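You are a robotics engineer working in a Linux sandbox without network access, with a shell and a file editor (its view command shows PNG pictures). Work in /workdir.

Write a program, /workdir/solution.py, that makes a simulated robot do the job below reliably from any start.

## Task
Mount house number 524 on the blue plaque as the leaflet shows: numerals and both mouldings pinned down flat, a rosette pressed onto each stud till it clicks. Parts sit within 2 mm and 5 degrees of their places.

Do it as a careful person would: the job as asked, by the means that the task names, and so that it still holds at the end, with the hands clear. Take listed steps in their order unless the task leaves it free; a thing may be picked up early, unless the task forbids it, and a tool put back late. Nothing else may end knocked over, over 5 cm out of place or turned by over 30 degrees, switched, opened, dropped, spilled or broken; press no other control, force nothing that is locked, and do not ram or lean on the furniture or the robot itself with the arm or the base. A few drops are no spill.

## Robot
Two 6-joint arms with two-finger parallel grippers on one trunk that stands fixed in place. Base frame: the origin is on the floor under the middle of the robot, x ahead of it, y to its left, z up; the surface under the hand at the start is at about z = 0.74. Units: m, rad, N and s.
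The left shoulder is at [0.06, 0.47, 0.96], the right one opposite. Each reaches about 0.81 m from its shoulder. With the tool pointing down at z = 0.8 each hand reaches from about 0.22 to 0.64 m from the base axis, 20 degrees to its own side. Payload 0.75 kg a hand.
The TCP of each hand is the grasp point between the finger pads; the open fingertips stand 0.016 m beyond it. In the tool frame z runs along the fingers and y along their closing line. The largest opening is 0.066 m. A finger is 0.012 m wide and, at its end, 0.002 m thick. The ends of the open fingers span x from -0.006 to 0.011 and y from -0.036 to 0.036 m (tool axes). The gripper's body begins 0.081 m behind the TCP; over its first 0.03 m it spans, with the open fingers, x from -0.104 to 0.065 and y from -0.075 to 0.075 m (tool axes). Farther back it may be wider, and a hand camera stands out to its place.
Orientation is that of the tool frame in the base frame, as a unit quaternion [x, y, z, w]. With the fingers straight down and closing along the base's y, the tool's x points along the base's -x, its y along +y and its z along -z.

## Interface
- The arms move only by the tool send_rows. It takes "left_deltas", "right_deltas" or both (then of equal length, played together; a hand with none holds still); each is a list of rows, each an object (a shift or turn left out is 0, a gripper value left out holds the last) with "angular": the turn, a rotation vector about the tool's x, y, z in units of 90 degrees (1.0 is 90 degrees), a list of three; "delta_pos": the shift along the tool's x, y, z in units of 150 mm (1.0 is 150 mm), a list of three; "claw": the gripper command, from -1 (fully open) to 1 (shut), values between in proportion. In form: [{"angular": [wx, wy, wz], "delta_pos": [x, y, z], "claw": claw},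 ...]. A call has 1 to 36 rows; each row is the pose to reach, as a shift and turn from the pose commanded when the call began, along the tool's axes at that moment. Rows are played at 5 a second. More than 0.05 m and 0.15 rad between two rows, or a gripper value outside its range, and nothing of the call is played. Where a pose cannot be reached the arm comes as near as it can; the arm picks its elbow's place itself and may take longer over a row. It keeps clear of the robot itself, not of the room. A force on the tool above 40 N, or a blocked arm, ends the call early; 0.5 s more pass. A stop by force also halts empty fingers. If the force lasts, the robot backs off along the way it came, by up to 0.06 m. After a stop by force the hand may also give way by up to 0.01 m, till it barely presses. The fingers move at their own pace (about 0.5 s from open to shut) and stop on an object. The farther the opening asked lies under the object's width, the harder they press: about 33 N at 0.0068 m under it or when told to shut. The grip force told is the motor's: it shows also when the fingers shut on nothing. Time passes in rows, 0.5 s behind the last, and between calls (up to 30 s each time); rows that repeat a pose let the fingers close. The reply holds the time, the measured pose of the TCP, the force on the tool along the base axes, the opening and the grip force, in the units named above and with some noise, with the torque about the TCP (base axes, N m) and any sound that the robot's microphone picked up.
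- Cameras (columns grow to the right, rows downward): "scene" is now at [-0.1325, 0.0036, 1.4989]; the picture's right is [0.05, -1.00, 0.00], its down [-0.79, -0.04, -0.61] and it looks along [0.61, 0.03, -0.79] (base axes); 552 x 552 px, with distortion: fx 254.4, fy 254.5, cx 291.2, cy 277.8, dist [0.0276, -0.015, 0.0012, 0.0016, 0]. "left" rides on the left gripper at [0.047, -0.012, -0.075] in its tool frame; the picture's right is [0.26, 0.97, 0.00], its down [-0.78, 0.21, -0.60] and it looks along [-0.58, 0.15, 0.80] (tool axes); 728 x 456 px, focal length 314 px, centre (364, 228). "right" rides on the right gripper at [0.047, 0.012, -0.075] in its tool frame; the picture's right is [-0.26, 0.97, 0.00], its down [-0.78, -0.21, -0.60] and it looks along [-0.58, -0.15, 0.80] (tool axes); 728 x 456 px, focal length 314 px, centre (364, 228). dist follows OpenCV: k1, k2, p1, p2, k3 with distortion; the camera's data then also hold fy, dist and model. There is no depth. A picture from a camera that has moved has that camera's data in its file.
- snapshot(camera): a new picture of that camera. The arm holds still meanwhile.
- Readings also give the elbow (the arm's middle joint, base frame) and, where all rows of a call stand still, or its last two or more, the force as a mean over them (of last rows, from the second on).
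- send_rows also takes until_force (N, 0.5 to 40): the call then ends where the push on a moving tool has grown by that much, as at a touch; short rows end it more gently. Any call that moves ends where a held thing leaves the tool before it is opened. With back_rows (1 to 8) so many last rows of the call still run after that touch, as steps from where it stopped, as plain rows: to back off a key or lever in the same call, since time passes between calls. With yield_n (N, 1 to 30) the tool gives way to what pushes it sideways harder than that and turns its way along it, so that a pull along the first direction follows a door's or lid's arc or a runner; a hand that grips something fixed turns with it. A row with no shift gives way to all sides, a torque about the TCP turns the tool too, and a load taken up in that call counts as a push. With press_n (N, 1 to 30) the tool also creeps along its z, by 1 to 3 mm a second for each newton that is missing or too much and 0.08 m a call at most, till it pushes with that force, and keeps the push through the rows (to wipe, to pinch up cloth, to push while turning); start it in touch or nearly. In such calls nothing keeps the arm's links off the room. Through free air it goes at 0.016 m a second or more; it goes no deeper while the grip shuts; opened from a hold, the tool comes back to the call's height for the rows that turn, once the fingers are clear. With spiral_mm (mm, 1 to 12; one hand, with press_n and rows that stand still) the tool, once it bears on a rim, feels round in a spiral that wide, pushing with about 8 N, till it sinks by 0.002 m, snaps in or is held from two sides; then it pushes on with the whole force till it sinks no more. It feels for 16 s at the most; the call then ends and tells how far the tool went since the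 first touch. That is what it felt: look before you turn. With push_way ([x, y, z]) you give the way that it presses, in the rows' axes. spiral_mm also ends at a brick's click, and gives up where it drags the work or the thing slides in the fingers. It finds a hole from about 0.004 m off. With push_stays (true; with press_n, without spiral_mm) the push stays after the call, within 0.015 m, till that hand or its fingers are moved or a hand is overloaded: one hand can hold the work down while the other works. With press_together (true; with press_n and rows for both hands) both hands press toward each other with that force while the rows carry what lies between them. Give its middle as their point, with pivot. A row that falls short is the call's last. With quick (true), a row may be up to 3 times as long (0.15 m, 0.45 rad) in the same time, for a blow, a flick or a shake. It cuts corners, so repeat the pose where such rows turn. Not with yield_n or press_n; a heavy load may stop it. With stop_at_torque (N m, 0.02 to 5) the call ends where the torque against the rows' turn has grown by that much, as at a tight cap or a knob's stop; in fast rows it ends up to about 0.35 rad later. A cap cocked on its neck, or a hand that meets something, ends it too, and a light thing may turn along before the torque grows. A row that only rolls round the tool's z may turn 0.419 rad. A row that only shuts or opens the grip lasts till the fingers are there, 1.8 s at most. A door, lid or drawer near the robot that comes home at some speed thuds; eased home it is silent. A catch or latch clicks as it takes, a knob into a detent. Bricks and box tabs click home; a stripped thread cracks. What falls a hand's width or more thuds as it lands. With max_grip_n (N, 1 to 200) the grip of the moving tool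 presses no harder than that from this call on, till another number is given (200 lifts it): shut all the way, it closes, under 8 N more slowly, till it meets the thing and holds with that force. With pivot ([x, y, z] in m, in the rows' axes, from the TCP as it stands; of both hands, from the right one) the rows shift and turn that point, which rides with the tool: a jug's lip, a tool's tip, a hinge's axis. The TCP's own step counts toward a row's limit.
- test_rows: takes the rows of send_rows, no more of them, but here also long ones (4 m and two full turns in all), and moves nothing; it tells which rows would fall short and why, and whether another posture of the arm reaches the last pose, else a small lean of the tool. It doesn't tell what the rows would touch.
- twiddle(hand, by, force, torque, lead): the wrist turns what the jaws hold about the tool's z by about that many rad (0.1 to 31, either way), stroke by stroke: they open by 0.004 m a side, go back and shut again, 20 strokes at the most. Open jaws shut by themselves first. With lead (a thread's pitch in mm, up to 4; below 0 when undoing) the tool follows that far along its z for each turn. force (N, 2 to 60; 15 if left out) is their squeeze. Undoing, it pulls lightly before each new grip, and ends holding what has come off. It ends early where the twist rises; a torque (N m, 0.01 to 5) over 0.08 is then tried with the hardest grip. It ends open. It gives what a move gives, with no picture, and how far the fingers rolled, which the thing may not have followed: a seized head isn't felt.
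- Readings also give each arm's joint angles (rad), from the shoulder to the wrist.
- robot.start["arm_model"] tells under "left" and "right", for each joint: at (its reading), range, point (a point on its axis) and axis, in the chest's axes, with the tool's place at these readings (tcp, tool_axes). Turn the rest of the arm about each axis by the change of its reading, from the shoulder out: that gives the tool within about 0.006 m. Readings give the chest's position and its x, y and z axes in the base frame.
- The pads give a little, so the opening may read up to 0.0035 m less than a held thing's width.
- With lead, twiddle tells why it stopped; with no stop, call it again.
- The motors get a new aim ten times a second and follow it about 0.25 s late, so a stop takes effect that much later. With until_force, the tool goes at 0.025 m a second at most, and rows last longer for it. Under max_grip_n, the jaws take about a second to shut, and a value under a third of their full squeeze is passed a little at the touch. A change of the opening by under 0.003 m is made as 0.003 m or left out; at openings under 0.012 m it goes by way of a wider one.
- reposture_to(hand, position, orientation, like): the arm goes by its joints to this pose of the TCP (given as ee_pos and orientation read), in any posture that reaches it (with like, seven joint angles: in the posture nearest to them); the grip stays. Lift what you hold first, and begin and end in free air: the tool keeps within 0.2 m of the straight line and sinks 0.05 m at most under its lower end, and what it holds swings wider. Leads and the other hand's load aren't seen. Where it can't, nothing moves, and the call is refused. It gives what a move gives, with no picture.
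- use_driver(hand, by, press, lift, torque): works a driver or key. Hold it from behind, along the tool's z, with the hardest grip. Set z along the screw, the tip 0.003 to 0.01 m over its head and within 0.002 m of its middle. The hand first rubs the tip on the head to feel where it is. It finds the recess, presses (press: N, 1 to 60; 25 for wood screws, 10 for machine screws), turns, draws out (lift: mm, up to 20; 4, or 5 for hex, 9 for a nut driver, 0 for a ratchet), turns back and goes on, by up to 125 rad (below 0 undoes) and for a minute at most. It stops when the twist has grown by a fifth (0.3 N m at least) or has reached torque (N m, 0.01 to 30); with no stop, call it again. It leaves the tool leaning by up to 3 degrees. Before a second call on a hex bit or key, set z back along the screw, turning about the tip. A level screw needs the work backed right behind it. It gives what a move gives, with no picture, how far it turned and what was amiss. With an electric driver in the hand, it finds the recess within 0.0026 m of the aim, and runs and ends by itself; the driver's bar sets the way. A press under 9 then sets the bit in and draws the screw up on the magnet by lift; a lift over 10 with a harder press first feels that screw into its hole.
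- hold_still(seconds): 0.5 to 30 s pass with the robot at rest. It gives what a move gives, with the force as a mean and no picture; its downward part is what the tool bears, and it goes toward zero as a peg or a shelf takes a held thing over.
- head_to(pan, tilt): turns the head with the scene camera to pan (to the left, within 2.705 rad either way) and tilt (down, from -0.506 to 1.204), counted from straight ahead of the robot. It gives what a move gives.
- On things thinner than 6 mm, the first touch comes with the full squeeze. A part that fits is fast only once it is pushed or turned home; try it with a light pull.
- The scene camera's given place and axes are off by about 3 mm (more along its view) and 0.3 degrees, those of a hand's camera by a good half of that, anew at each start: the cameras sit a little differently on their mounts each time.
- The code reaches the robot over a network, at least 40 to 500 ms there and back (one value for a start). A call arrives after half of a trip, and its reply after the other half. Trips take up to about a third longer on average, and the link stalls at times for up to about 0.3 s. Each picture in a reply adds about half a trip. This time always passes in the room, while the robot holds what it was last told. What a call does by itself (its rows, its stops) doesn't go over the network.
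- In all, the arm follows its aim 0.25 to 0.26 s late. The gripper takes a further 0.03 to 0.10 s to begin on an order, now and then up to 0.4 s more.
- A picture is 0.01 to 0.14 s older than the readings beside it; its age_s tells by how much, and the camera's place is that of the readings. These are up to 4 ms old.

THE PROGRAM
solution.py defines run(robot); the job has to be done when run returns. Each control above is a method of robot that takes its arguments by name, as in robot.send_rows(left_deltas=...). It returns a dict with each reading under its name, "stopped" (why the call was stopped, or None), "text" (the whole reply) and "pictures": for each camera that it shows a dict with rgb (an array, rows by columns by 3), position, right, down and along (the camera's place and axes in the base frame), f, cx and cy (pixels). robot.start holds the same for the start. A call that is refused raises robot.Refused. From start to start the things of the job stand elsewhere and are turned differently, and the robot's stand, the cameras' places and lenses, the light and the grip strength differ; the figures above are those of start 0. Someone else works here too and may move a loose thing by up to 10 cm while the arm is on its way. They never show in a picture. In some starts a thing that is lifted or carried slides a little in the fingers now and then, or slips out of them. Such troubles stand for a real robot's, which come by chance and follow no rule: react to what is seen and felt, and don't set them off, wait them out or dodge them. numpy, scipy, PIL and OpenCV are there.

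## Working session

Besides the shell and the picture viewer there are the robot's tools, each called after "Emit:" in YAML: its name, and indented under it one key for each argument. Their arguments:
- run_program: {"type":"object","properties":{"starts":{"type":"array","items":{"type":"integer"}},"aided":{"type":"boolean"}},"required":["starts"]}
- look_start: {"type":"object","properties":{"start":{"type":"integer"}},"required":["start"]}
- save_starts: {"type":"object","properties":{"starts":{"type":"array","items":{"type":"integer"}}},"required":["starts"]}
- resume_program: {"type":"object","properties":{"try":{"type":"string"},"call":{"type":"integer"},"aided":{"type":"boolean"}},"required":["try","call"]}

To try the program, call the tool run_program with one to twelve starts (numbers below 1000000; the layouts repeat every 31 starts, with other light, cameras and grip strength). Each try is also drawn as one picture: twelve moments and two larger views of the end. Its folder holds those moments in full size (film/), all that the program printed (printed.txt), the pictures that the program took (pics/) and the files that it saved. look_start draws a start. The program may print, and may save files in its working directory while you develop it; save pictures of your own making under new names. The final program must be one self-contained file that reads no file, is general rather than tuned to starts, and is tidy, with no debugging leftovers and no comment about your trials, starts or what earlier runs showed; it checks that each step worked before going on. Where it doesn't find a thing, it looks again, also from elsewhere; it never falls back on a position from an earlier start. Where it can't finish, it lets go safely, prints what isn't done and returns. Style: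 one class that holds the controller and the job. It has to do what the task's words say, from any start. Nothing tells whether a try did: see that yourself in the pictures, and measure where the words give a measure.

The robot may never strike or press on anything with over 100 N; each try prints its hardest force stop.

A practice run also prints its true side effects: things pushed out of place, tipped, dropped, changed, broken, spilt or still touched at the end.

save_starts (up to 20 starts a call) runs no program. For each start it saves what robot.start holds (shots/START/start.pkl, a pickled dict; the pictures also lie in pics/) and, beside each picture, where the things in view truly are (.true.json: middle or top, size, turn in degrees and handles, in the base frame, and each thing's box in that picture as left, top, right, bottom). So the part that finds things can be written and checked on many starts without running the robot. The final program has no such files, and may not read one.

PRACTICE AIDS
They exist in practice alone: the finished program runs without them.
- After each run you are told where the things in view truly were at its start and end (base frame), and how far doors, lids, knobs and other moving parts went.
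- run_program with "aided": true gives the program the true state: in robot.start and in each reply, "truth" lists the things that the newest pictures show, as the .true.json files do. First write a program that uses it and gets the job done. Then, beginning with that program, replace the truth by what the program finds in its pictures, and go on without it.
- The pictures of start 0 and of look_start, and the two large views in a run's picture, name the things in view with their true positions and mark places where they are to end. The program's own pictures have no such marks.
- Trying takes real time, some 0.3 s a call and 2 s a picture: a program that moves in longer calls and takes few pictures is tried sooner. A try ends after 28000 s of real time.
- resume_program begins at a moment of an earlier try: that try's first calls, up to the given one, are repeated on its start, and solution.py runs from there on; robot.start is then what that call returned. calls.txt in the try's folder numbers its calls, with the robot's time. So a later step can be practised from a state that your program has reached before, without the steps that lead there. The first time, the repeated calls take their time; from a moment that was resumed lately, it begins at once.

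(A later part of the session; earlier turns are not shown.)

```bash
cd /workdir; ls; cat runs/022_start10/notes.txt | head -150; wc src/*.py
```

```text
base_explore.py
build.sh
common.py
core.py
core_old.py
dev.py
expA.py
expB.py
expC.py
expD.py
expE.py
expF.py
expG.py
expH.py
main.py
mk.sh
pics
runs
shapes0.py
shots
solution.py
src
start0
tmp
   5 survey [464.8 100.6 142.6] {'left': array([540. , 407.6,  90. ]), 'right': array([ 555. , -297.4,   95. ])}
   7   plaque l rings 9 sup 0.85 n 239 d [ 0.7  0.4 -1.5  2.   1.3  0.8] at [460.   96.7 144.8]
   7   plaque l rings 5 sup 0.14 n 39 d [ -3.3   1.7 -10.3   5.3  -3.6  -0.9] at [459.1 100.  -36.9]
   9   plaque l rings 7 sup 0.72 n 141 d [-0.3  0.4 -0.9  0.   0.1  0.1] at [457.7 100.4 143.2]
  11   plaque l rings 10 sup 0.89 n 333 d [-0.5 -1.9 -1.1 -0.2 -0.3 -0. ] at [459.2 102.5 142.7]
  13   plaque l rings 8 sup 0.86 n 209 d [ 0.1  0.6  0.2  0.1 -0.  -0. ] at [457.  101.8 142.3]
  13 ===== numeral 5 t 27.3
  15   spot sup 1.00 n 215 sides [50 55 64 66] [594.5 337.4 766.3  -0.2   0.4 -90.3]
  15 drag left [0.14  0.046] [-0.035  0.02 ] expect [421.7 119.1 141.2]
  18   plaque l rings 8 sup 0.89 n 306 d [-0.2  0.5 -0.1 -0.  -0.1 -0.1] at [457.2 101.3 142.2]
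  20     creep err [-0.2  0.   2. ] F 15.8
  27   plaque l rings 10 sup 0.88 n 289 d [-0.9 -0.6 -0.2  0.   0.  -0.5] at [426.6 116.9 140.8]
  27 grip lean 0 strain 0.0 0.75
  30   refine pick sup 1.00 n 218 sides [53 55 64 66] [595.2 336.6 765.2  -0.    0.2 -90.2] d [ 0.9  0.7 -1.1  0.3  0.   0.1]
  33   refine pick sup 1.00 n 218 sides [53 55 64 66] [595.  336.7 765.2  -0.    0.2 -90.3] d [-0.2 -0.2 -0.  -0.1  0.  -0.1]
  37   load sup 0.79 [31 34 54 53] [-0.7 -0.2  0.3  0.1  0.1  1. ] gap 0.0454
  39   load sup 0.77 [29 41 45 48] [-0.7 -0.2  0.3  0.1  0.3  0.9] gap 0.0454
  39   plaque l rings 4 sup 0.97 n 86 d [ 0.1 -0.7 -0.3 -0.1  0.1  0.1] at [426.7 117.4 140.8]
  41     creep aim [ 0. -0. 15.] at [ 1.6 -0.2 10.1 -0.1 -0.2  0. ] F 1.0
  42   load sup 0.95 [31 47 61 59] [-0.7 -0.1  0.3  0.1  0.   1. ] gap 0.0454
  42   plaque l rings 2 sup 0.65 n 64 d [-0.1  0.2 -0.  -0.  -0.  -0. ] at [426.3 117.1 140.8]
  43     creep aim [ 0.  -0.   7.5] at [-1.  -0.7  8.9 -0.1  0.2 -0. ] F 0.8
  44     creep aim [ 0. -0.  4.] at [ 0.1  0.2  4.7 -0.1  0.1  0. ] F 3.1
  45     creep aim [ 0.  -0.   0.5] at [-0.4 -0.2  0.3 -0.1 -0.  -0.1] F 2.5
  46     creep aim [ 0. -0. -3.] at [-0.4 -0.2  0.  -0.1 -0.1 -0.1] F 6.5
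  47   load sup 0.97 [33 47 61 63] [-0.7 -0.2  0.3  0.1  0.2  1. ] gap 0.0454
  47   plaque l rings 3 sup 0.83 n 78 d [-0.1 -0.  -0.3 -0.3 -0.1 -0. ] at [426.4 117.  140.8]
  52   plaque l rings 3 sup 0.94 n 120 d [-0.2 -0.4  0.4 -0.2  0.   0. ] at [426.8 117.  140.9]
  52   refine inspect sup 0.97 n 208 sides [47 51 64 66] [481.3  72.8 770.5  -0.2  -0.1 140.9] d [-0.3 -0.4  0.7 -0.1  0.1 -0. ]
  52 >> numeral 5: mounted
  52 ===== numeral 2 t 93.8
  54   spot sup 0.98 n 200 sides [59 57 67 67] [485.4 373.9 764.8  -0.3  -0.2 -90.1]
  54 grip lean 0 strain 0.0 0.09
  57   refine pick sup 1.00 n 204 sides [60 57 68 70] [485.6 372.9 765.3  -0.2   0.1 -90.1] d [ 1.   0.3  0.4 -0.1  0.3 -0. ]
  60   refine pick sup 1.00 n 195 sides [58 61 68 63] [485.7 372.8 765.3  -0.2   0.1 -90.1] d [ 0.1  0.1 -0.   0.  -0.  -0. ]
  64   load sup 0.94 [46 51 68 49] [ 0.1 -0.2  0.5 -0.1 -0.7  0.2] gap 0.0447
  66   load sup 0.89 [34 49 64 48] [ 0.1 -0.3  0.4  0.  -0.6  0.2] gap 0.0447
  66   plaque l rings 3 sup 0.94 n 282 d [ 0.1 -0.4  0.3  0.2 -0.1 -0.1] at [426.7 117.3 140.8]
  68     creep aim [ 0. -0. 15.] at [ 0.5 -0.4 13.   0.2 -0.  -0. ] F 1.8
  69   load sup 0.97 [41 50 68 54] [ 0.1 -0.2  0.4 -0.  -0.7  0.2] gap 0.0447
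  69   plaque l rings 0 sup 0.96 n 182 d [-0.1  0.1  0.4 -0.1  0.1 -0.1] at [427.  117.1 140.7]
  70     creep aim [-0.  -0.   7.5] at [-0.9  0.2  8.7  0.3  0.1  0.2] F 3.7
  71     creep aim [-0. -0.  4.] at [-0.2  0.6  4.4  0.   0.1 -0. ] F 2.6
  72     creep aim [-0.  -0.   0.5] at [-0.1  0.5  1.5  0.1  0.1 -0.1] F 3.5
  73     creep aim [-0. -0. -3.] at [-0.1  0.7 -0.4  0.  -0.1 -0.1] F 5.7
  74   load sup 0.99 [45 50 68 58] [ 0.2 -0.3  0.2  0.  -0.3 -0.2] gap 0.0447
  74   plaque l rings 0 sup 0.99 n 178 d [ 0.   0.1 -0.  -0.1  0.  -0.1] at [426.8 117.1 140.6]
  79   plaque l rings 4 sup 0.85 n 313 d [-0.7 -0.2  0.5 -0.2  0.1  0.2] at [427.4 116.8 140.8]
  79   refine inspect sup 0.99 n 193 sides [59 47 68 70] [427.  116.9 770.1  -0.2  -0.6 141. ] d [-0.1 -0.1  0.3 -0.5 -0.   0.1]
  79 >> numeral 2: mounted
  79 ===== numeral 4 t 139.8
  81   spot None
  83   spot sup 1.00 n 202 sides [71 70 29 32] [594.6 494.  765.6  -0.4  -0.2 -90.2]
  83 grip lean 0 strain 0.0 0.09
  86   refine pick sup 1.00 n 202 sides [71 70 29 32] [595.3 492.4 764.8  -0.6  -0.  -90.2] d [ 1.6  0.7 -0.9 -0.3 -0.1 -0.1]
  89   refine pick sup 1.00 n 202 sides [71 70 29 32] [595.3 492.6 764.7  -0.7   0.1 -90.2] d [-0.2 -0.  -0.1 -0.1  0.  -0. ]
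  93   load sup 0.62 [54 28 25  2] [-3.  -0.1 -2.1 -0.2 -0.   0.3] gap 0.046
  95   load sup 0.79 [55 58 20  6] [-2.8 -0.2 -2.2 -0.   0.2  0.3] gap 0.046
  95   plaque l rings 1 sup 0.99 n 355 d [ 0.7  0.1 -0.1 -0.1 -0.   0. ] at [426.3 117.2 140.9]
  97     creep aim [-0.  0. 15.] at [-1.   0.4 16.3  0.1  0.2 -0. ] F 2.7
  98   load sup 0.94 [59 60 29 18] [-2.8 -0.2 -2.3 -0.   0.2  0.3] gap 0.046
  98   plaque l rings 0 sup 0.94 n 241 d [-0.4  0.3 -0.1 -0.   0.1  0.1] at [426.6 116.5 141. ]
  99     creep aim [-0.  -0.   7.5] at [-0.3 -0.   8.5  0.1  0.1 -0.1] F 4.0
 100     creep aim [-0. -0.  4.] at [ 0.6 -0.1  3.3  0.  -0.3 -0.1] F 2.8
 101     creep aim [-0.  -0.   0.5] at [ 0.5  0.1  1.1  0.  -0.2 -0.1] F 3.1
 102     creep aim [-0. -0. -3.] at [-0.   0.2  0.1  0.1 -0.1 -0.1] F 12.7
 103   load sup 1.00 [61 60 29 26] [-2.8 -0.2 -2.3 -0.   0.5  0.3] gap 0.046
 103   plaque l rings 0 sup 0.94 n 161 d [-0.2 -0.  -0.3 -0.   0.   0.1] at [426.6 116.5 141. ]
 108   plaque l rings 3 sup 0.95 n 355 d [ 0.6 -0.5  0.1 -0.1 -0.  -0.1] at [426.4 117.3 141. ]
 108   refine inspect sup 1.00 n 201 sides [70 70 29 32] [371.9 161.1 770.4   0.3  -0.6 140.8] d [-0.   0.1  0.6 -0.4 -0.4 -0.1]
 108 >> numeral 4: mounted
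 108 ===== upper moulding t 188.3
 111   plaque r rings 2 sup 0.96 n 660 d [-2.7 -6.7  1.8 -0.4 -0.9 -0.4] at [432.6 120.7 140.6]
 113   plaque r rings 3 sup 0.97 n 607 d [-1.5 -0.9 -0.5  0.   0.4 -0.1] at [429.  117.9 141. ]
 115   plaque r rings 2 sup 0.98 n 786 d [ 0.9 -0.1  0.  -0.2 -0.1  0.1] at [428.8 120.1 141.6]
 117   plaque r rings 3 sup 0.95 n 580 d [-0.4 -0.3  0.  -0.   0.1 -0.1] at [429.9 119.7 141.7]
 119   spot sup 0.90 n 299 sides [  1  11 155 133] [ 552.8 -286.1  759.2   -0.1   -0.     5.1]
 119 drag left [ 0.14  -0.046] [-0.   -0.12] expect [453.4  19.4 153.7]
 123   plaque l rings 3 sup 0.93 n 770 d [-0.   0.9  0.   0.1 -0.2 -0.1] at [428.9 119.  141.5]
 125     creep err [-0.  -0.4  1.3] F 8.0
 132   plaque l rings 4 sup 0.88 n 779 d [ 3.4  6.2  0.1  0.   0.2 -3.2] at [449.8  20.6 148.7]
 132 grip lean 0 strain 0.0 0.7
 136   refine pick sup 0.96 n 322 sides [  0  14 158 156] [ 553.8 -285.2  760.5   -0.1    0.1    5.1] d [ 1.1  0.8  1.3  0.   0.2 -0. ]
 136   spot sup 0.95 n 318 sides [  6   7 159 151] [ 555.1 -284.8  762.6   -0.2   -0.2    5.1]
 139   refine pick sup 0.91 n 206 sides [  3   0  99 104] [ 555.2 -285.3  762.5   -0.2   -0.1    5.2] d [-0.  -0.4 -0.1 -0.   0.1  0.1]
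 143   load sup 0.98 [ 6  0 58 90] [-0.7 -0.1 -1.6  0.  -0.5  0.1] gap 0.0111
 146   load sup 0.88 [ 0  0 57 83] [-6.4 -0.  -2.1  0.   1.   0.3] gap 0.0111
 146   plaque r rings 0 sup 0.92 n 251 d [-0.9  0.  -0.4 -0.1  0.1  0.1] at [450.7  21.2 148.9]
 148     creep aim [-0. -0. 15.] at [ 0.1  0.6 13.2  0.   0.1  0.1] F 1.3
 149   load sup 0.90 [ 6  0 58 86] [-6.4 -0.1 -2.1  0.   1.2  0.4] gap 0.0111
 149   plaque r rings 0 sup 0.91 n 221 d [-0.3  0.2 -0.  -0.1  0.2 -0.1] at [450.3  21.1 148.8]
 150     creep aim [-0.   0.   7.5] at [ 0.3  0.5  7.3 -0.   0.   0.2] F 3.8
 151     creep aim [-0.  0.  4.] at [ 0.1 -1.4  7.2 -0.4  0.  -0. ] F 5.7
 152     creep aim [-0.   0.   0.5] at [-0.  -1.7  7.1 -0.5  0.1 -0. ] F 11.3
 153     wiggle at [-0.4 -4.7 11.  -1.2  0.2  0.1] F 1.3
 154     creep aim [-0.  0. -3.] at [-0.1 -3.2  6.8 -0.9  0.2  0.2] F 12.1
 155   load sup 0.94 [ 6  0 46 93] [-6.4 -0.  -2.2  0.   2.6  0.1] gap 0.0111
 155   plaque r rings 0 sup 0.93 n 235 d [ 0.  -0.1 -0.4 -0.1  0.2 -0. ] at [450.1  21.2 148.8]
 157   load sup 0.97 [ 6  0 52 95] [-6.4 -0.  -2.1  0.   2.6  0.2] gap 0.0111
 157   plaque r rings 0 sup 0.89 n 226 d [-0.   0.1  0.  -0.1  0.1 -0. ] at [450.   21.1 148.8]
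 158     creep aim [ 0. -0. 15.] at [-0.3 -1.  14.9  0.   0.   0.1] F 1.6
 159   load sup 0.95 [ 6  0 53 90] [-6.4 -0.  -2.1  0.   2.6  0.2] gap 0.0111
 159   plaque r rings 0 sup 0.91 n 228 d [-0.1 -0.1  0.  -0.1  0.1  0. ] at [450.   21.1 148.8]
 160     creep aim [-0.   0.   7.5] at [ 0.3 -0.3  7.4 -0.3  0.1  0.1] F 3.5
 161     creep aim [-0.  0.  4.] at [ 0.3 -0.   7.3  0.1  0.   0.1] F 5.3
 162     creep aim [-0.   0.   0.5] at [ 0.1 -1.   7.2 -0.5  0.1  0.2] F 13.3
 163     wiggle at [-0.1 -3.7  7.2 -0.9  0.1 -0. ] F 6.4
 164     creep aim [-0.  0. -3.] at [-0.2 -3.7  7.  -1.2  0.2  0. ] F 11.5
 165   load sup 0.93 [ 6  0 50 95] [-6.3 -0.1 -2.  -0.   3.7  0.5] gap 0.0111
 165   plaque r rings 0 sup 0.93 n 228 d [ 0.1  0.1 -0.2 -0.   0.1 -0. ] at [449.8  21.1 148.8]
 167   load sup 0.93 [ 3  0 58 94] [-6.3 -0.1 -1.8  0.   3.7  0.6] gap 0.0111
 167   plaque r rings 0 sup 0.91 n 228 d [-0.   0.   0.1 -0.   0.1 -0. ] at [449.7  21.1 148.8]
 168     creep aim [ 1.5  0.  15. ] at [ 1.1 -0.3 14.7 -0.2 -0.1  0. ] F 0.7
 169   load sup 0.93 [ 6  0 60 89] [-6.3 -0.1 -1.8  0.   3.8  0.6] gap 0.0111
 169   plaque r rings 0 sup 0.93 n 225 d [-0.1 -0.2  0.2 -0.   0.  -0. ] at [449.9  21.2 148.8]
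 170     creep aim [ 1.5 -0.   7.5] at [ 2.1  1.7  7.   0.3  0.1 -0.1] F 6.5
 171     creep aim [ 1.5 -0.   4. ] at [ 1.9 -0.8  7.3 -0.2  0.1 -0.1] F 5.0
 172     creep aim [ 1.5 -0.   0.5] at [ 1.7 -1.7  7.  -0.6  0.1  0. ] F 8.2
 173     wiggle at [ 2.2 -2.1  6.9 -0.7  0.1 -0.3] F 6.6
 174     creep aim [ 1.5 -0.  -3. ] at [ 1.9 -4.9  6.8 -1.3  0.3 -0.1] F 10.7
 175   load sup 0.88 [ 6  0 44 87] [-6.3 -0.  -1.9 -0.   4.6  0.4] gap 0.0111
 175   plaque r rings 0 sup 0.93 n 221 d [-0.  -0.2 -0.2 -0.   0.1  0. ] at [449.9  21.3 148.8]
 177   load sup 0.97 [ 4  0 54 96] [-6.3 -0.1 -1.6  0.   4.5  0.4] gap 0.0111
 177   plaque r rings 0 sup 0.91 n 232 d [-0.   0.5 -0.1 -0.   0.1  0. ] at [449.6  20.9 148.8]
 178     creep aim [-1.5 -0.  15. ] at [-2.5  2.  10.1  0.3  0.   0.1] F 1.3
 179   load sup 0.94 [ 6  0 53 90] [-6.3 -0.1 -1.8  0.   4.6  0.5] gap 0.0111
 179   plaque r rings 0 sup 0.93 n 215 d [ 0.  -0.2  0.2 -0.   0.  -0. ] at [449.6  21.1 148.8]
 180     creep aim [-1.5  0.   7.5] at [-1.9 -0.8  8.8 -0.2  0.2  0.1] F 1.7
 181     creep aim [-1.5  0.   4. ] at [-2.  -1.6  7.1 -0.3  0.2  0.1] F 4.5
 182     creep aim [-1.5  0.   0.5] at [-2.2 -2.   6.9 -0.5  0.2  0.2] F 10.2
 183     wiggle at [-1.8 -2.4  6.9 -0.6  0.  -0.2] F 5.1
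 184     creep aim [-1.5  0.  -3. ] at [-1.9 -2.9  6.8 -0.6  0.  -0.2] F 11.4
 185   load sup 0.76 [ 4  0 40 68] [-6.3 -0.  -1.8  0.   4.1  0.2] gap 0.0111
 185   plaque r rings 0 sup 0.92 n 220 d [ 0.  -0.2 -0.2  0.   0.   0. ] at [449.6  21.2 148.8]
 187   load sup 0.88 [ 0  0 45 86] [-5.2 -0.1 -1.6  0.   5.4  0.3] gap 0.0111
 187   plaque r rings 0 sup 0.90 n 233 d [ 0.   0.2 -0.  -0.   0.   0.1] at [449.5  21.  148.9]
 188     creep aim [-0.   1.5 15. ] at [ 0.8  1.6 15.2  0.3  0.2  0.1] F 2.2
 189   load sup 0.90 [ 6  0 46 82] [-5.3 -0.1 -1.8  0.   5.5  0.4] gap 0.0111
 189   plaque r rings 0 sup 0.92 n 217 d [-0.3 -0.2  0.1 -0.   0.  -0.1] at [449.8  21.1 148.8]
 190     creep aim [-0.   1.5  7.5] at [ 0.5  1.6  7.9 -0.  -0.   0.1] F 3.4
 191     creep aim [-0.   1.5  4. ] at [-0.4 -1.9  7.4 -0.6  0.  -0.1] F 2.4
 192     creep aim [-0.   1.5  0.5] at [-0.5 -2.2  7.  -1.1  0.2 -0.2] F 7.4
 193     creep aim [-0.   1.5 -3. ] at [-0.7 -2.7  7.2 -0.8  0.2  0. ] F 7.7
 194     wiggle at [-0.5 -2.9  7.1 -1.1  0.  -0.5] F 6.4
 195   load sup 0.91 [ 4  0 33 88] [-5.2 -0.  -1.8 -0.   6.3  0.2] gap 0.0111
 195   plaque r rings 0 sup 0.91 n 219 d [ 0.  -0.   0.1 -0.   0.   0. ] at [449.7  21.1 148.8]
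 197   load sup 0.93 [ 3  0 32 90] [-5.2 -0.  -1.7  0.   6.2  0.2] gap 0.0111
 197   plaque r rings 0 sup 0.92 n 228 d [ 0.2  0.  -0.1 -0.   0.   0. ] at [449.5  21.2 148.9]
 198     creep aim [ 0.  -1.5 15. ] at [ 0.  -3.4 17.2 -0.5  0.  -0.1] F 1.4
 199   load sup 0.94 [ 4  0 33 92] [-5.2 -0.  -1.9 -0.   6.4  0.2] gap 0.0111
  223  1463 10116 src/a_head.py
  243  1433 12390 src/b_arm.py
  401  2851 24197 src/c_see.py
  480  2893 26391 src/d_job.py
   66   505  4423 src/z_dev.py
 1413  9145 77517 total
```

```bash
cd /workdir; cat src/a_head.py src/b_arm.py
```

```text
"""Mounts house number 524 on the blue plaque: three numerals, two mouldings, four rosettes.

The arms read their own pose only roughly, so every reach ends on what the hand's camera sees. The plaque, whose
shape is known, also serves to learn each arm's errors. Where a place on it is out of easy reach, the plaque is first
drawn nearer by one of its studs.
"""
from types import SimpleNamespace

import cv2
import numpy as np
from scipy import fft, ndimage
from scipy.spatial.transform import Rotation

MM = 1e-3
DEG = np.pi / 180


def pose(position=(0, 0, 0), turn=(0, 0, 0)):
    """Rigid pose from a position and a rotation vector or matrix."""
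    out = np.eye(4)
    turn = np.array(turn, float)
    out[:3, :3] = turn if turn.ndim == 2 else cv2.Rodrigues(turn)[0]
    out[:3, 3] = position
    return out


def flat(x, y, z, yaw):
    """Level pose, or an array of them."""
    x, y, z, yaw = np.broadcast_arrays(x, y, z, yaw)
    out = np.tile(np.eye(4), x.shape + (1, 1))
    out[..., 0, 0] = out[..., 1, 1] = np.cos(yaw)
    out[..., 1, 0], out[..., 0, 1] = np.sin(yaw), -np.sin(yaw)
    out[..., :3, 3] = np.stack([x, y, z], -1)
    return out


def inverse(frame):
    return np.linalg.inv(frame)


def twist(frame):
    """Position and rotation vector of a pose, as six numbers."""
    return np.r_[frame[:3, 3], Rotation.from_matrix(frame[:3, :3]).as_rotvec()]


def adjoint(frame):
    """Turns a small motion given in a frame into the same motion given in its parent."""
    out = np.zeros((6, 6))
    out[:3, :3] = out[3:, 3:] = frame[:3, :3]
    out[:3, 3:] = np.cross(frame[:3, 3], frame[:3, :3].T).T
    return out


def doubt(millimetres, degrees, frame=np.eye(4)):
    """Covariance of a pose whose shifts and turns are unsure by so much along the axes of a frame."""
    sizes = np.r_[np.ones(3) * millimetres * MM, np.ones(3) * degrees * DEG]
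    return adjoint(frame) @ np.diag(sizes ** 2) @ adjoint(frame).T


def nudged(frame, step):
    return frame @ pose(step[:3], step[3:])


def raised(frame, height):
    return pose((0, 0, height)) @ frame


def heading(frame):
    return np.arctan2(frame[..., 1, 0], frame[..., 0, 0])


def carry(frame, points):
    """Points given in a frame, or in each of an array of frames, as its parent sees them."""
    if np.ndim(points) == 1:
        return frame[..., :3, :3] @ points + frame[..., :3, 3]
    return points @ np.swapaxes(frame[..., :3, :3], -1, -2) + frame[..., None, :3, 3]


def unit(vectors):
    return vectors / np.maximum(np.linalg.norm(vectors, axis=-1, keepdims=True), 1e-12)


def at_height(points, z):
    return np.c_[points, np.full(len(points), z)]


def wrap(angle):
    return (angle + np.pi) % (2 * np.pi) - np.pi


def circle(radius):
    angles = np.arange(0, 360, 15) * DEG
    return radius * np.c_[np.cos(angles), np.sin(angles)]


def rectangle(half_length, half_width):
    return np.array([(-1, -1), (1, -1), (1, 1), (-1, 1)]) * (half_length, half_width)


def lathed(*profile):
    """Points on a round body with the given radii and heights in millimetres."""
    return np.vstack([at_height(circle(radius), z) for radius, z in profile]) * MM


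def whiteness(rgb):
    return np.log(rgb.min(-1) + 12)


def darkness(rgb):
    return -np.log(rgb.max(-1) + 12)


def goldness(rgb):
    return np.log((rgb[..., 0] + 12) / (rgb[..., 2] + 12))


def blueness(rgb):
    return -goldness(rgb)


def shape(cue, outline=None, thick=0.0, solid=None, lines=None, spacing=1.5 * MM, blur=1.0, border=5 * MM):
    """A thing as the cameras see it: an outline with a thickness, a convex solid or some straight edges."""
    return SimpleNamespace(cue=cue, outline=outline, thick=thick, solid=solid, lines=lines,
                           spacing=spacing, blur=blur, border=border)


# The robot. Points of the hand are in the tool's frame.
JOINTS = [0, 1, 3, 4, 5, 6]
SLIGHT = np.array([0.4, 0.6, 0.8, 2.0, 1.5, 2.0]) * 1e-3
FULL_OPEN = 0.066
TIP = np.array([2.3, 0, 16.5]) * MM
WRIST = np.array([0, 0, -0.2])
PALM = at_height(rectangle(0.085, 0.075) - (0.02, 0), -0.081)
BLADE = np.array([(7.5, 0.5, 17.5), (8, 2.5, 17.5), (-2.2, 0.5, 17.6), (-2.2, 2, 17.6), (-30, 8, -60), (-30, 27, -60),
                  (13.8, 17.2, -14), (16, 27, -40), (19, 6, -38), (18, 8, -60)]) * MM
BLADE_EDGES = np.array([[(12.72, 14.36, -8), (8.25, 2.83, 16)], [(6, 0.49, 17.47), (-1.49, 0.49, 17.61)],
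                        [(-4.07, 0.98, 12), (-17.32, 4.6, -25)]]) * MM
KNUCKLE = np.array([(x, y, z) for x, z in ((14, -37), (21, -39), (25.5, -44), (25, -51), (19, -58), (15, -66), (0, -66))
                    for y in (6, 27)]) * MM
FINGERS_DOWN = pose(turn=np.diag([-1.0, 1, -1]))


def pointing(point, yaw, lean=0.0):
    """Tool pose with the fingertips at a point, closing across the yaw and leaning along it."""
    return flat(*point, yaw) @ pose(turn=(0, -lean, 0)) @ FINGERS_DOWN @ pose(-TIP)


# The table, and the plaque in its own frame: x to the right along its face, y up towards the hanger.
TABLE = 0.74
TABLE_FREE = (0.2, 0.73)
CRUISE = TABLE + 0.07
FACE = TABLE + 18.9 * MM
BOARD = np.array([(s * (189.6 - 25.9 * (i % 2)), s * 21.8 * (i - 3)) for s in (1, -1) for i in range(7)]) * MM
HANGER = np.array([0, 77, -17]) * MM
RIM = at_height(np.vstack([BOARD, [(0, 0.09)], [(x, y) for x in np.linspace(-0.16, 0.16, 11) for y in (-0.066, 0.066)]]), 0)
RINGS = at_height(np.array([(-100, 51), (100, 51), (-100, -51), (100, -51), (-66, 29.85), (-66, -26),
                            (4, 29.7), (4, -26), (70.6, 29.85), (76.1, -26)]), 0.4) * MM
STUDS = at_height(rectangle(140, 46), 0) * MM
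STUD_WIDTH = 8.4 * MM
DRAG_RADIUS = 0.175
PLAQUE = shape(blueness, BOARD, 18.4 * MM, spacing=4 * MM, blur=2.0, border=20 * MM)
STUD = shape(goldness, solid=lathed((3.15, 5.5), (4.4, 3.3)), blur=2.0)
TRAYS = {"left": shape(goldness, rectangle(0.115, 0.12), border=25 * MM),
         "right": shape(goldness, rectangle(0.115, 0.14), border=25 * MM)}


# The parts. Each has its origin in the middle of its top.
def grips(point, yaws, leans):
    """Tool poses, in a part's frame, that take it at a point; a leaning fingertip stays a little higher."""
    return np.array([pointing(np.add(point, (0, 0, 2.5 * abs(np.sin(lean * DEG)))) * MM, yaw * DEG, lean * DEG)
                     for yaw in yaws for lean in leans])


LEANS = (-24, -16, -8, 0, 8, 16, 24, 32, 40)


def numeral(waist, pins, corners):
    outline = np.reshape(corners, (-1, 2)) * MM
    return SimpleNamespace(
        hand="left", shape=shape(whiteness, outline), body=np.vstack([at_height(outline, z) for z in (0, -0.01)]),
        pins=at_height(np.array(pins), -20) * MM, turns=np.zeros(1), grips=grips((0, waist, -7), (-90, 90), LEANS),
        width=46 * MM, openings=(FULL_OPEN, FULL_OPEN), rest=TABLE + 24.5 * MM, tilts=(0, -18 * DEG, 18 * DEG),
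        loose=((3, 1.5, 3), (1.5, 5, 2.5)), entry=10 * MM, snaps=False)


FIVE = numeral(-12, [(4, 29.85), (4, -26)], [
    (-21.2, -3.4), (-8.5, -5.6), (-6.4, -2.7), (-3.7, -1), (0.8, -0.6), (4.2, -2), (6.5, -4.9), (7.7, -9.1),
    (7.4, -13.7), (5.9, -17.3), (3.2, -19.7), (-0.3, -20.6), (-4.1, -20), (-6.9, -18.2), (-8.8, -15.1), (-9.5, -11.2),
    (-23.7, -11.2), (-22.8, -18.7), (-19.8, -25.3), (-14.4, -30.5), (-7.4, -33.3), (1.4, -34.1), (8.2, -33.2),
    (14.7, -30), (19.7, -24.7), (22.7, -18.4), (23.7, -11.2), (23, -3.4), (20.6, 2.9), (16.3, 8.1), (10.7, 11.1),
    (4.7, 12), (-0.5, 11.4), (-4.8, 9.6), (-7.4, 7.6), (-6.7, 17.4), (19.5, 17.5), (19.5, 34), (-18.8, 34.1)])
TWO = numeral(12, [(4, 29.7), (4, -26)], [
    (23.6, -34.2), (23.6, -17.6), (-1.2, -17.6), (4, -13.4), (9.8, -8.7), (15.9, -3.1), (19.6, 1.7), (22.2, 7.1),
    (23.1, 13.7), (22.3, 20.3), (19.3, 26.5), (14.2, 31), (7.9, 33.5), (1.2, 34.2), (-6.2, 33.6), (-12.8, 31.3),
    (-18, 27.4), (-21.7, 21.6), (-23.3, 15.3), (-23.4, 9.1), (-8.5, 9.2), (-8.4, 13.5), (-7, 17), (-4.6, 19.4),
    (-0.9, 20.3), (2.9, 19.7), (5.3, 17.6), (6.7, 14.3), (5.9, 10.1), (3.3, 6.5), (-2.3, 0.8), (-9.6, -6), (-16.6, -13),
    (-20.4, -18), (-22.6, -22.4), (-23.5, -27.1), (-23.6, -34.2)])
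FOUR = numeral(-12.8, [(0.6, 29.85), (6.1, -26)], [
    (-11.7, 23.7), (-15.1, 13.5), (-19, 3.5), (-23.6, -5.9), (-23.5, -20.4), (1.8, -20.4), (1.8, -34.1), (16.3, -34.1),
    (16.3, -20.5), (23.6, -20.4), (23.5, -6.1), (16.3, -6), (16.3, 27.6), (9.8, 27.6), (8.1, 22), (5.2, 14.8),
    (1.8, 7.7), (1.7, -5.9), (-12.9, -6), (-6.3, 4), (-1.4, 13), (2.3, 21.2), (4.7, 27.9), (6.1, 34.1), (-9, 34)])
BAR = np.array([(x, side * y, z) for x in np.linspace(-115, 115, 11) for side in (1, -1)
                for y, z in ((4.5, 0), (6, -1.5), (6, -10))]) * MM
MOULDING = SimpleNamespace(
    hand="right", shape=shape(goldness, rectangle(0.115, 0.006), solid=BAR, blur=2.0), body=BAR,
    pins=np.array([(-100, 0, -20), (100, 0, -20)]) * MM, turns=np.array([0, np.pi]), grips=grips((0, 0, -7), (0, 180), LEANS),
    width=11.2 * MM, openings=(0.036, 0.02), rest=TABLE + 24.5 * MM, tilts=(0,),
    loose=((0.6, 0.5, 1), (0.3, 2, 0.4)), entry=10 * MM, snaps=False)
CAP = lathed((9.9, -12), (9.9, -3.4), (8, -1.06), (4, -0.4), (0.1, 0))
ROSETTE = SimpleNamespace(
    hand="right", shape=shape(goldness, circle(0.0105), solid=CAP, spacing=1 * MM, blur=1.5), body=CAP,
    pins=np.array([(0, 0, -12)]) * MM, turns=np.arange(0, 360, 30) * DEG, grips=grips((0, 0, -9), range(0, 360, 30), LEANS[3:]),
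    width=19 * MM, openings=(0.044, 0.034), rest=TABLE + 16 * MM, tilts=(0,),
    loose=((2, 0.7, 2), (0.5, 3, 0.5)), entry=5.5 * MM, snaps=True)

# The leaflet's steps, in its order: name, part, and its place on the plaque in millimetres.
STEPS = [("numeral 5", FIVE, (-70, 0, 10.9)), ("numeral 2", TWO, (0, 0, 10.9)), ("numeral 4", FOUR, (70, 0, 10.9)),
         ("upper moulding", MOULDING, (0, 51, 10.9)), ("lower moulding", MOULDING, (0, -51, 10.9)),
         ("upper left rosette", ROSETTE, (-140, 46, 12)), ("upper right rosette", ROSETTE, (140, 46, 12)),
         ("lower left rosette", ROSETTE, (-140, -46, 12)), ("lower right rosette", ROSETTE, (140, -46, 12))]
FEELERS = np.array([(0, 0), (0, 0), (1.5, 0), (-1.5, 0), (0, 1.5), (0, -1.5), (3, 0), (-3, 0)]) * MM


class Mounter:
    """The controller and the job. A check that fails raises RuntimeError, and the step is begun anew."""

    def __init__(self, robot):
        self.robot = robot
        self.now = robot.start
        self.arms = {hand: self.describe_arm(hand) for hand in ("left", "right")}
        # Ten error terms for each arm, then the plaque's x, y and yaw, with their covariance.
        self.state = np.zeros(23)
        self.spread = np.diag(np.r_[[0.05] * 6, [0.03] * 4, [0.05] * 6, [0.03] * 4, 1, 1, 1] ** 2)
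        self.steps = [SimpleNamespace(name=name, part=part, seat=pose(np.array(place) * MM), done=False, last_seen=None)
                      for name, part, place in STEPS]
        self.trays = {}
        self.snapped = False

    # ------------------------------------------------------------------ kinematics

    def describe_arm(self, hand):
        model, chest, picture = self.now["arm_model"][hand], np.array(self.now["chest position"]), self.now["pictures"][hand]
        arm = SimpleNamespace(
            hand=hand, at=np.array(model["at"])[JOINTS], limits=np.array(model["range"])[JOINTS],
            points=np.array(model["point"])[JOINTS] + chest, axes=unit(np.array(model["axis"])[JOINTS]),
            home=pose(model["tcp"] + chest, Rotation.from_matrix(np.array(model["tool_axes"]).T).as_matrix()),
            slot=slice(0, 10) if hand == "left" else slice(10, 20), play=np.array([[1.5, 15, 6, 2, 3, 2]] * 2) * 1e-3,
            first_picture=picture, load=None, parked=False, in_step=False, calibrated=False)
        arm.shoulder = arm.points[1]
        arm.command = arm.at.copy()
        arm.mount = arm.told_mount = inverse(self.read_tool(arm)) @ self.told_camera(picture)
        return arm

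    @staticmethod
    def forward(arm, q):
        """Tool pose and Jacobian for joint angles."""
        frame, axes, points = np.eye(4), np.empty((6, 3)), np.empty((6, 3))
        for i in range(6):
            axes[i], points[i] = frame[:3, :3] @ arm.axes[i], carry(frame, arm.points[i])
            joint = pose(turn=arm.axes[i] * (q[i] - arm.at[i]))
            joint[:3, 3] = arm.points[i] - joint[:3, :3] @ arm.points[i]
            frame = frame @ joint
        frame = frame @ arm.home
        return frame, np.vstack([np.cross(axes, frame[:3, 3] - points).T, axes.T])

    @staticmethod
    def pose_error(goal, frame):
        return np.r_[goal[:3, 3] - frame[:3, 3], twist(goal @ inverse(frame))[3:]]

    def solve(self, arm, goal, q):
        """Joint angles near q that put the tool at the goal, or None."""
        q = np.array(q, float)
        for _ in range(40):
            frame, jacobian = self.forward(arm, q)
            error = self.pose_error(goal, frame)
            if np.abs(error).max() < 1e-6:
                return q
            step = np.linalg.solve(jacobian.T @ jacobian + 1e-6 * np.eye(6), jacobian.T @ error)
            q += step * min(1, 0.4 / np.abs(step).max())
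        return None

    def bend(self, arm, q, state=None):
        """How far the true joint angles lie from the ones that are read: offsets, and sag under gravity."""
        terms = (self.state if state is None else state)[arm.slot]
        frame, jacobian = self.forward(arm, q)
        lever = jacobian[2] - 0.12 * np.cross(jacobian[3:].T, frame[:3, 2])[:, 2]
        return terms[:6] + np.r_[0, terms[6:], 0] * lever

    def true_tool(self, arm, q=None, state=None):
        q = self.joints(arm) if q is None else q
        return self.forward(arm, q + self.bend(arm, q, state))[0]

    def read_tool(self, arm):
        turn = Rotation.from_quat(self.now[arm.hand + "_orientation"]).as_matrix()
        return pose(self.now[arm.hand + "_ee_pos"], turn)

    def joints(self, arm):
        """The joint readings, sharpened by the finer reading of the tool's place."""
        q = np.array(self.now[arm.hand + "_joint angles"])[JOINTS]
        frame, jacobian = self.forward(arm, q)
        weighted = jacobian.T / np.r_[[1e-4] * 3, [8e-4] * 3] ** 2
        miss = self.pose_error(self.read_tool(arm), frame)
        return q + np.linalg.solve(weighted @ jacobian + np.eye(6) / 6e-4 ** 2, weighted @ miss)

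    def gap(self, arm):
        return self.now[arm.hand + "_finger_gap"]

    def push(self, arm):
        return self.now[arm.hand + "_contact_force"][2]

    def posture(self, arm, goal, near=None):
        """Joint readings at which the tool is truly at the goal, or None if that is out of reach."""
        wrist = carry(goal, WRIST) - arm.shoulder
        if not 0.2 < np.linalg.norm(wrist) < 0.602:
            return None
        side, azimuth = np.sign(arm.axes[0, 2]), np.arctan2(wrist[1], wrist[0])
        seed = np.array([side * azimuth, 0.5, 1.3, 0, 1.34, side * wrap(azimuth - heading(goal @ FINGERS_DOWN))])
        q = self.solve(arm, goal, seed if near is None else near + self.bend(arm, near))
        if q is None:
            return None
        q -= self.bend(arm, q - self.bend(arm, q))
        if near is None:
            q[5] = wrap(q[5])
        inside = np.all(q > arm.limits[:, 0] + 0.03) and np.all(q < arm.limits[:, 1] - 0.03)
        return q if inside and q[2] > 0.15 else None

    @staticmethod
    def strain(arm, tools):
        """How awkward tool poses are for an arm: near 0 is easy, infinite is not to be tried."""
        wrist = carry(tools, WRIST) - arm.shoulder
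        reach = np.linalg.norm(wrist, axis=-1)
        roll = np.abs(wrap(np.arctan2(wrist[..., 1], wrist[..., 0]) - heading(tools) + np.pi))
        lean = np.arccos(np.clip(-tools[..., 2, 2], -1, 1))
        palm = carry(tools, PALM)
        cost = ((np.maximum(reach - 0.55, 0) / 0.035) ** 2 + (np.maximum(0.43 - reach, 0) / 0.06) ** 2
                + (lean / 0.35) ** 2 + 0.04 * roll ** 2 + (np.maximum(palm[..., 0].max(-1) - TABLE_FREE[1], 0) / 0.02) ** 2)
        allowed = ((reach < 0.587) & (roll < 2.75) & (tools[..., 0, 3] > TABLE_FREE[0] + 0.04)
                   & (palm[..., 2].min(-1) > TABLE + 0.035))
        return np.where(allowed, cost, np.inf)

    # ------------------------------------------------------------------ motion

    def droop(self, arm, q):
        """The middle of the band in which friction holds each joint, as reading less command."""
        return -np.array([0, 0.032, 0.026, 0, 0, 0]) * self.forward(arm, q)[1][2]

    def send(self, arm, commands, opening=None):
        """Plays joint commands as rows."""
        arm.parked = False
        for first in range(0, len(commands), 26):
            origin, rows = inverse(self.forward(arm, arm.command)[0]), []
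            for q in commands[first:first + 26]:
                step = twist(origin @ self.forward(arm, q)[0])
                rows.append({"delta_pos": (step[:3] / 0.15).tolist(), "angular": (step[3:] / (np.pi / 2)).tolist()})
                if opening is not None:
                    rows[-1]["claw"] = float(np.clip(1 - 2 * opening / FULL_OPEN, -1, 1))
            self.now = self.robot.send_rows(**{arm.hand + "_deltas": rows})
            arm.command = np.array(q)
            self.snapped |= any(line.startswith("heard") and "snap" in line for line in self.now["text"].splitlines())
            if self.now["stopped"] or "out of reach" in self.now["text"]:
                arm.command, arm.in_step = self.joints(arm), False
                raise RuntimeError(self.now["stopped"] or "a row was out of reach")

    def get_in_step(self, arm):
        """Gives the arm an absolute command, from which its rows can count again."""
        q = self.joints(arm)
        arm.command, arm.in_step = q - self.droop(arm, q), True
        frame = self.forward(arm, arm.command)[0]
        self.now = self.robot.reposture_to(
            hand=arm.hand, position=frame[:3, 3].tolist(), orientation=Rotation.from_matrix(frame[:3, :3]).as_quat().tolist(),
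            like=list(self.now[arm.hand + "_joint angles"]))

    def follow(self, arm, path, ease=False, learn=0.0, opening=None):
        """Leads the joints along a path, each command ahead by the joint's play, and learns that play from where they stop."""
        start = last = self.joints(arm)
        way, commands = np.zeros(6), []
        if ease:
            way = np.sign(path[-1] - start) * (np.abs(path[-1] - start) > SLIGHT)
            commands.append((arm.command + start - self.droop(arm, start) + way * np.where(way > 0, *arm.play)) / 2)
        for q in path:
            going = np.abs(q - last) > SLIGHT
            way, last = np.where(going, np.sign(q - last), way), np.where(going, q, last)
            commands.append(q - self.droop(arm, q) + way * np.where(way > 0, *arm.play))
        self.send(arm, commands + commands[-1:], opening)
        short = way * (path[-1] - self.joints(arm))
        arm.play += learn * np.clip(short, -0.006, 0.006) * [way > 0, way < 0]

    def route(self, arm, q, goal, stride):
        """Joint angles that take the wrist straight to a goal and turn the tool about the upright, so that a load stays level."""
        end = self.posture(arm, goal)
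        if end is None:
            raise RuntimeError("out of reach")
        start = self.true_tool(arm, q)
        by_joints = np.sign(arm.axes[0, 2]) * ((end - q)[0] - (end - q)[5])
        swing = by_joints + wrap(heading(goal) - heading(start) - by_joints)
        rest = twist(inverse(start) @ flat(0, 0, 0, -swing) @ goal)[3:]
        wrist = carry(start, WRIST)
        shift = carry(goal, WRIST) - wrist
        length = max(np.linalg.norm(shift), np.linalg.norm(goal[:3, 3] - start[:3, 3]))
        count = int(np.ceil(max(length / stride, np.hypot(swing, np.linalg.norm(rest)) / 0.1, 1)))
        path = []
        for share in np.arange(1, count + 1) / count:
            frame = flat(0, 0, 0, share * swing) @ start @ pose(turn=share * rest)
            frame[:3, 3] += wrist + share * shift - carry(frame, WRIST)
            frame[2, 3] = start[2, 3] + share * (goal[2, 3] - start[2, 3])
            path.append(self.posture(arm, frame, path[-1] if path else q))
            if path[-1] is None:
                count = int(np.ceil(max(np.abs(end - q).sum() / 0.08, count)))
                return list(np.linspace(q, end, count + 1)[1:])
        return path

    def move(self, arm, *goals, stride=0.025, **manner):
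        """Takes the tool through true poses."""
        path = [self.joints(arm)]
        for goal in goals:
            path += self.route(arm, path[-1], goal, stride)
        self.follow(arm, path[1:], **manner)

    def creep(self, arm, goal, learn=0.5):
        """A short, slow move, which the sticky joints follow best."""
        self.move(arm, goal, stride=2.5 * MM, ease=True, learn=learn)

    def relax(self, arm):
        """Takes the tension out of the arm where it stands."""
        self.follow(arm, [self.joints(arm)])

    def set_fingers(self, arm, opening):
        self.send(arm, [arm.command] * 4, opening)

    def tip_height(self, tool):
        return carry(tool, TIP)[2]

    def rise(self, arm):
        """Lifts the hand straight up to cruising height, slowly at first."""
        here = self.true_tool(arm)
        missing = CRUISE - self.tip_height(here)
        if missing > 0.012:
            start = self.joints(arm)
            try:
                path = self.route(arm, start, raised(here, min(missing, 0.018)), 0.004)
                path += self.route(arm, path[-1], raised(here, missing), 0.015)
            except RuntimeError:
                path = list(np.linspace(start, start - [0, missing / 0.5, 0, 0, 0, 0], 8)[1:])
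            self.follow(arm, path, ease=True)
        if not arm.in_step:
            self.get_in_step(arm)

    def travel(self, arm, goal):
        """Goes to a pose at cruising height or above, with the other arm out of the way."""
        for other in self.arms.values():
            if other is not arm:
                self.park(other)
        self.fly(arm, goal)

    def fly(self, arm, goal):
        self.rise(arm)
        above = raised(goal, max(CRUISE - self.tip_height(goal), 0))
        self.move(arm, above, opening=None if arm.load else FULL_OPEN)
        if above[2, 3] > goal[2, 3] + 2 * MM:
            self.move(arm, goal, stride=0.006, ease=True, learn=0.3)

    def park(self, arm):
        if not arm.parked:
            self.fly(arm, pointing((0.38, 1.15 * arm.shoulder[1], TABLE + (0.11 if arm.load else 0.17)), 0))
            arm.parked = True
```

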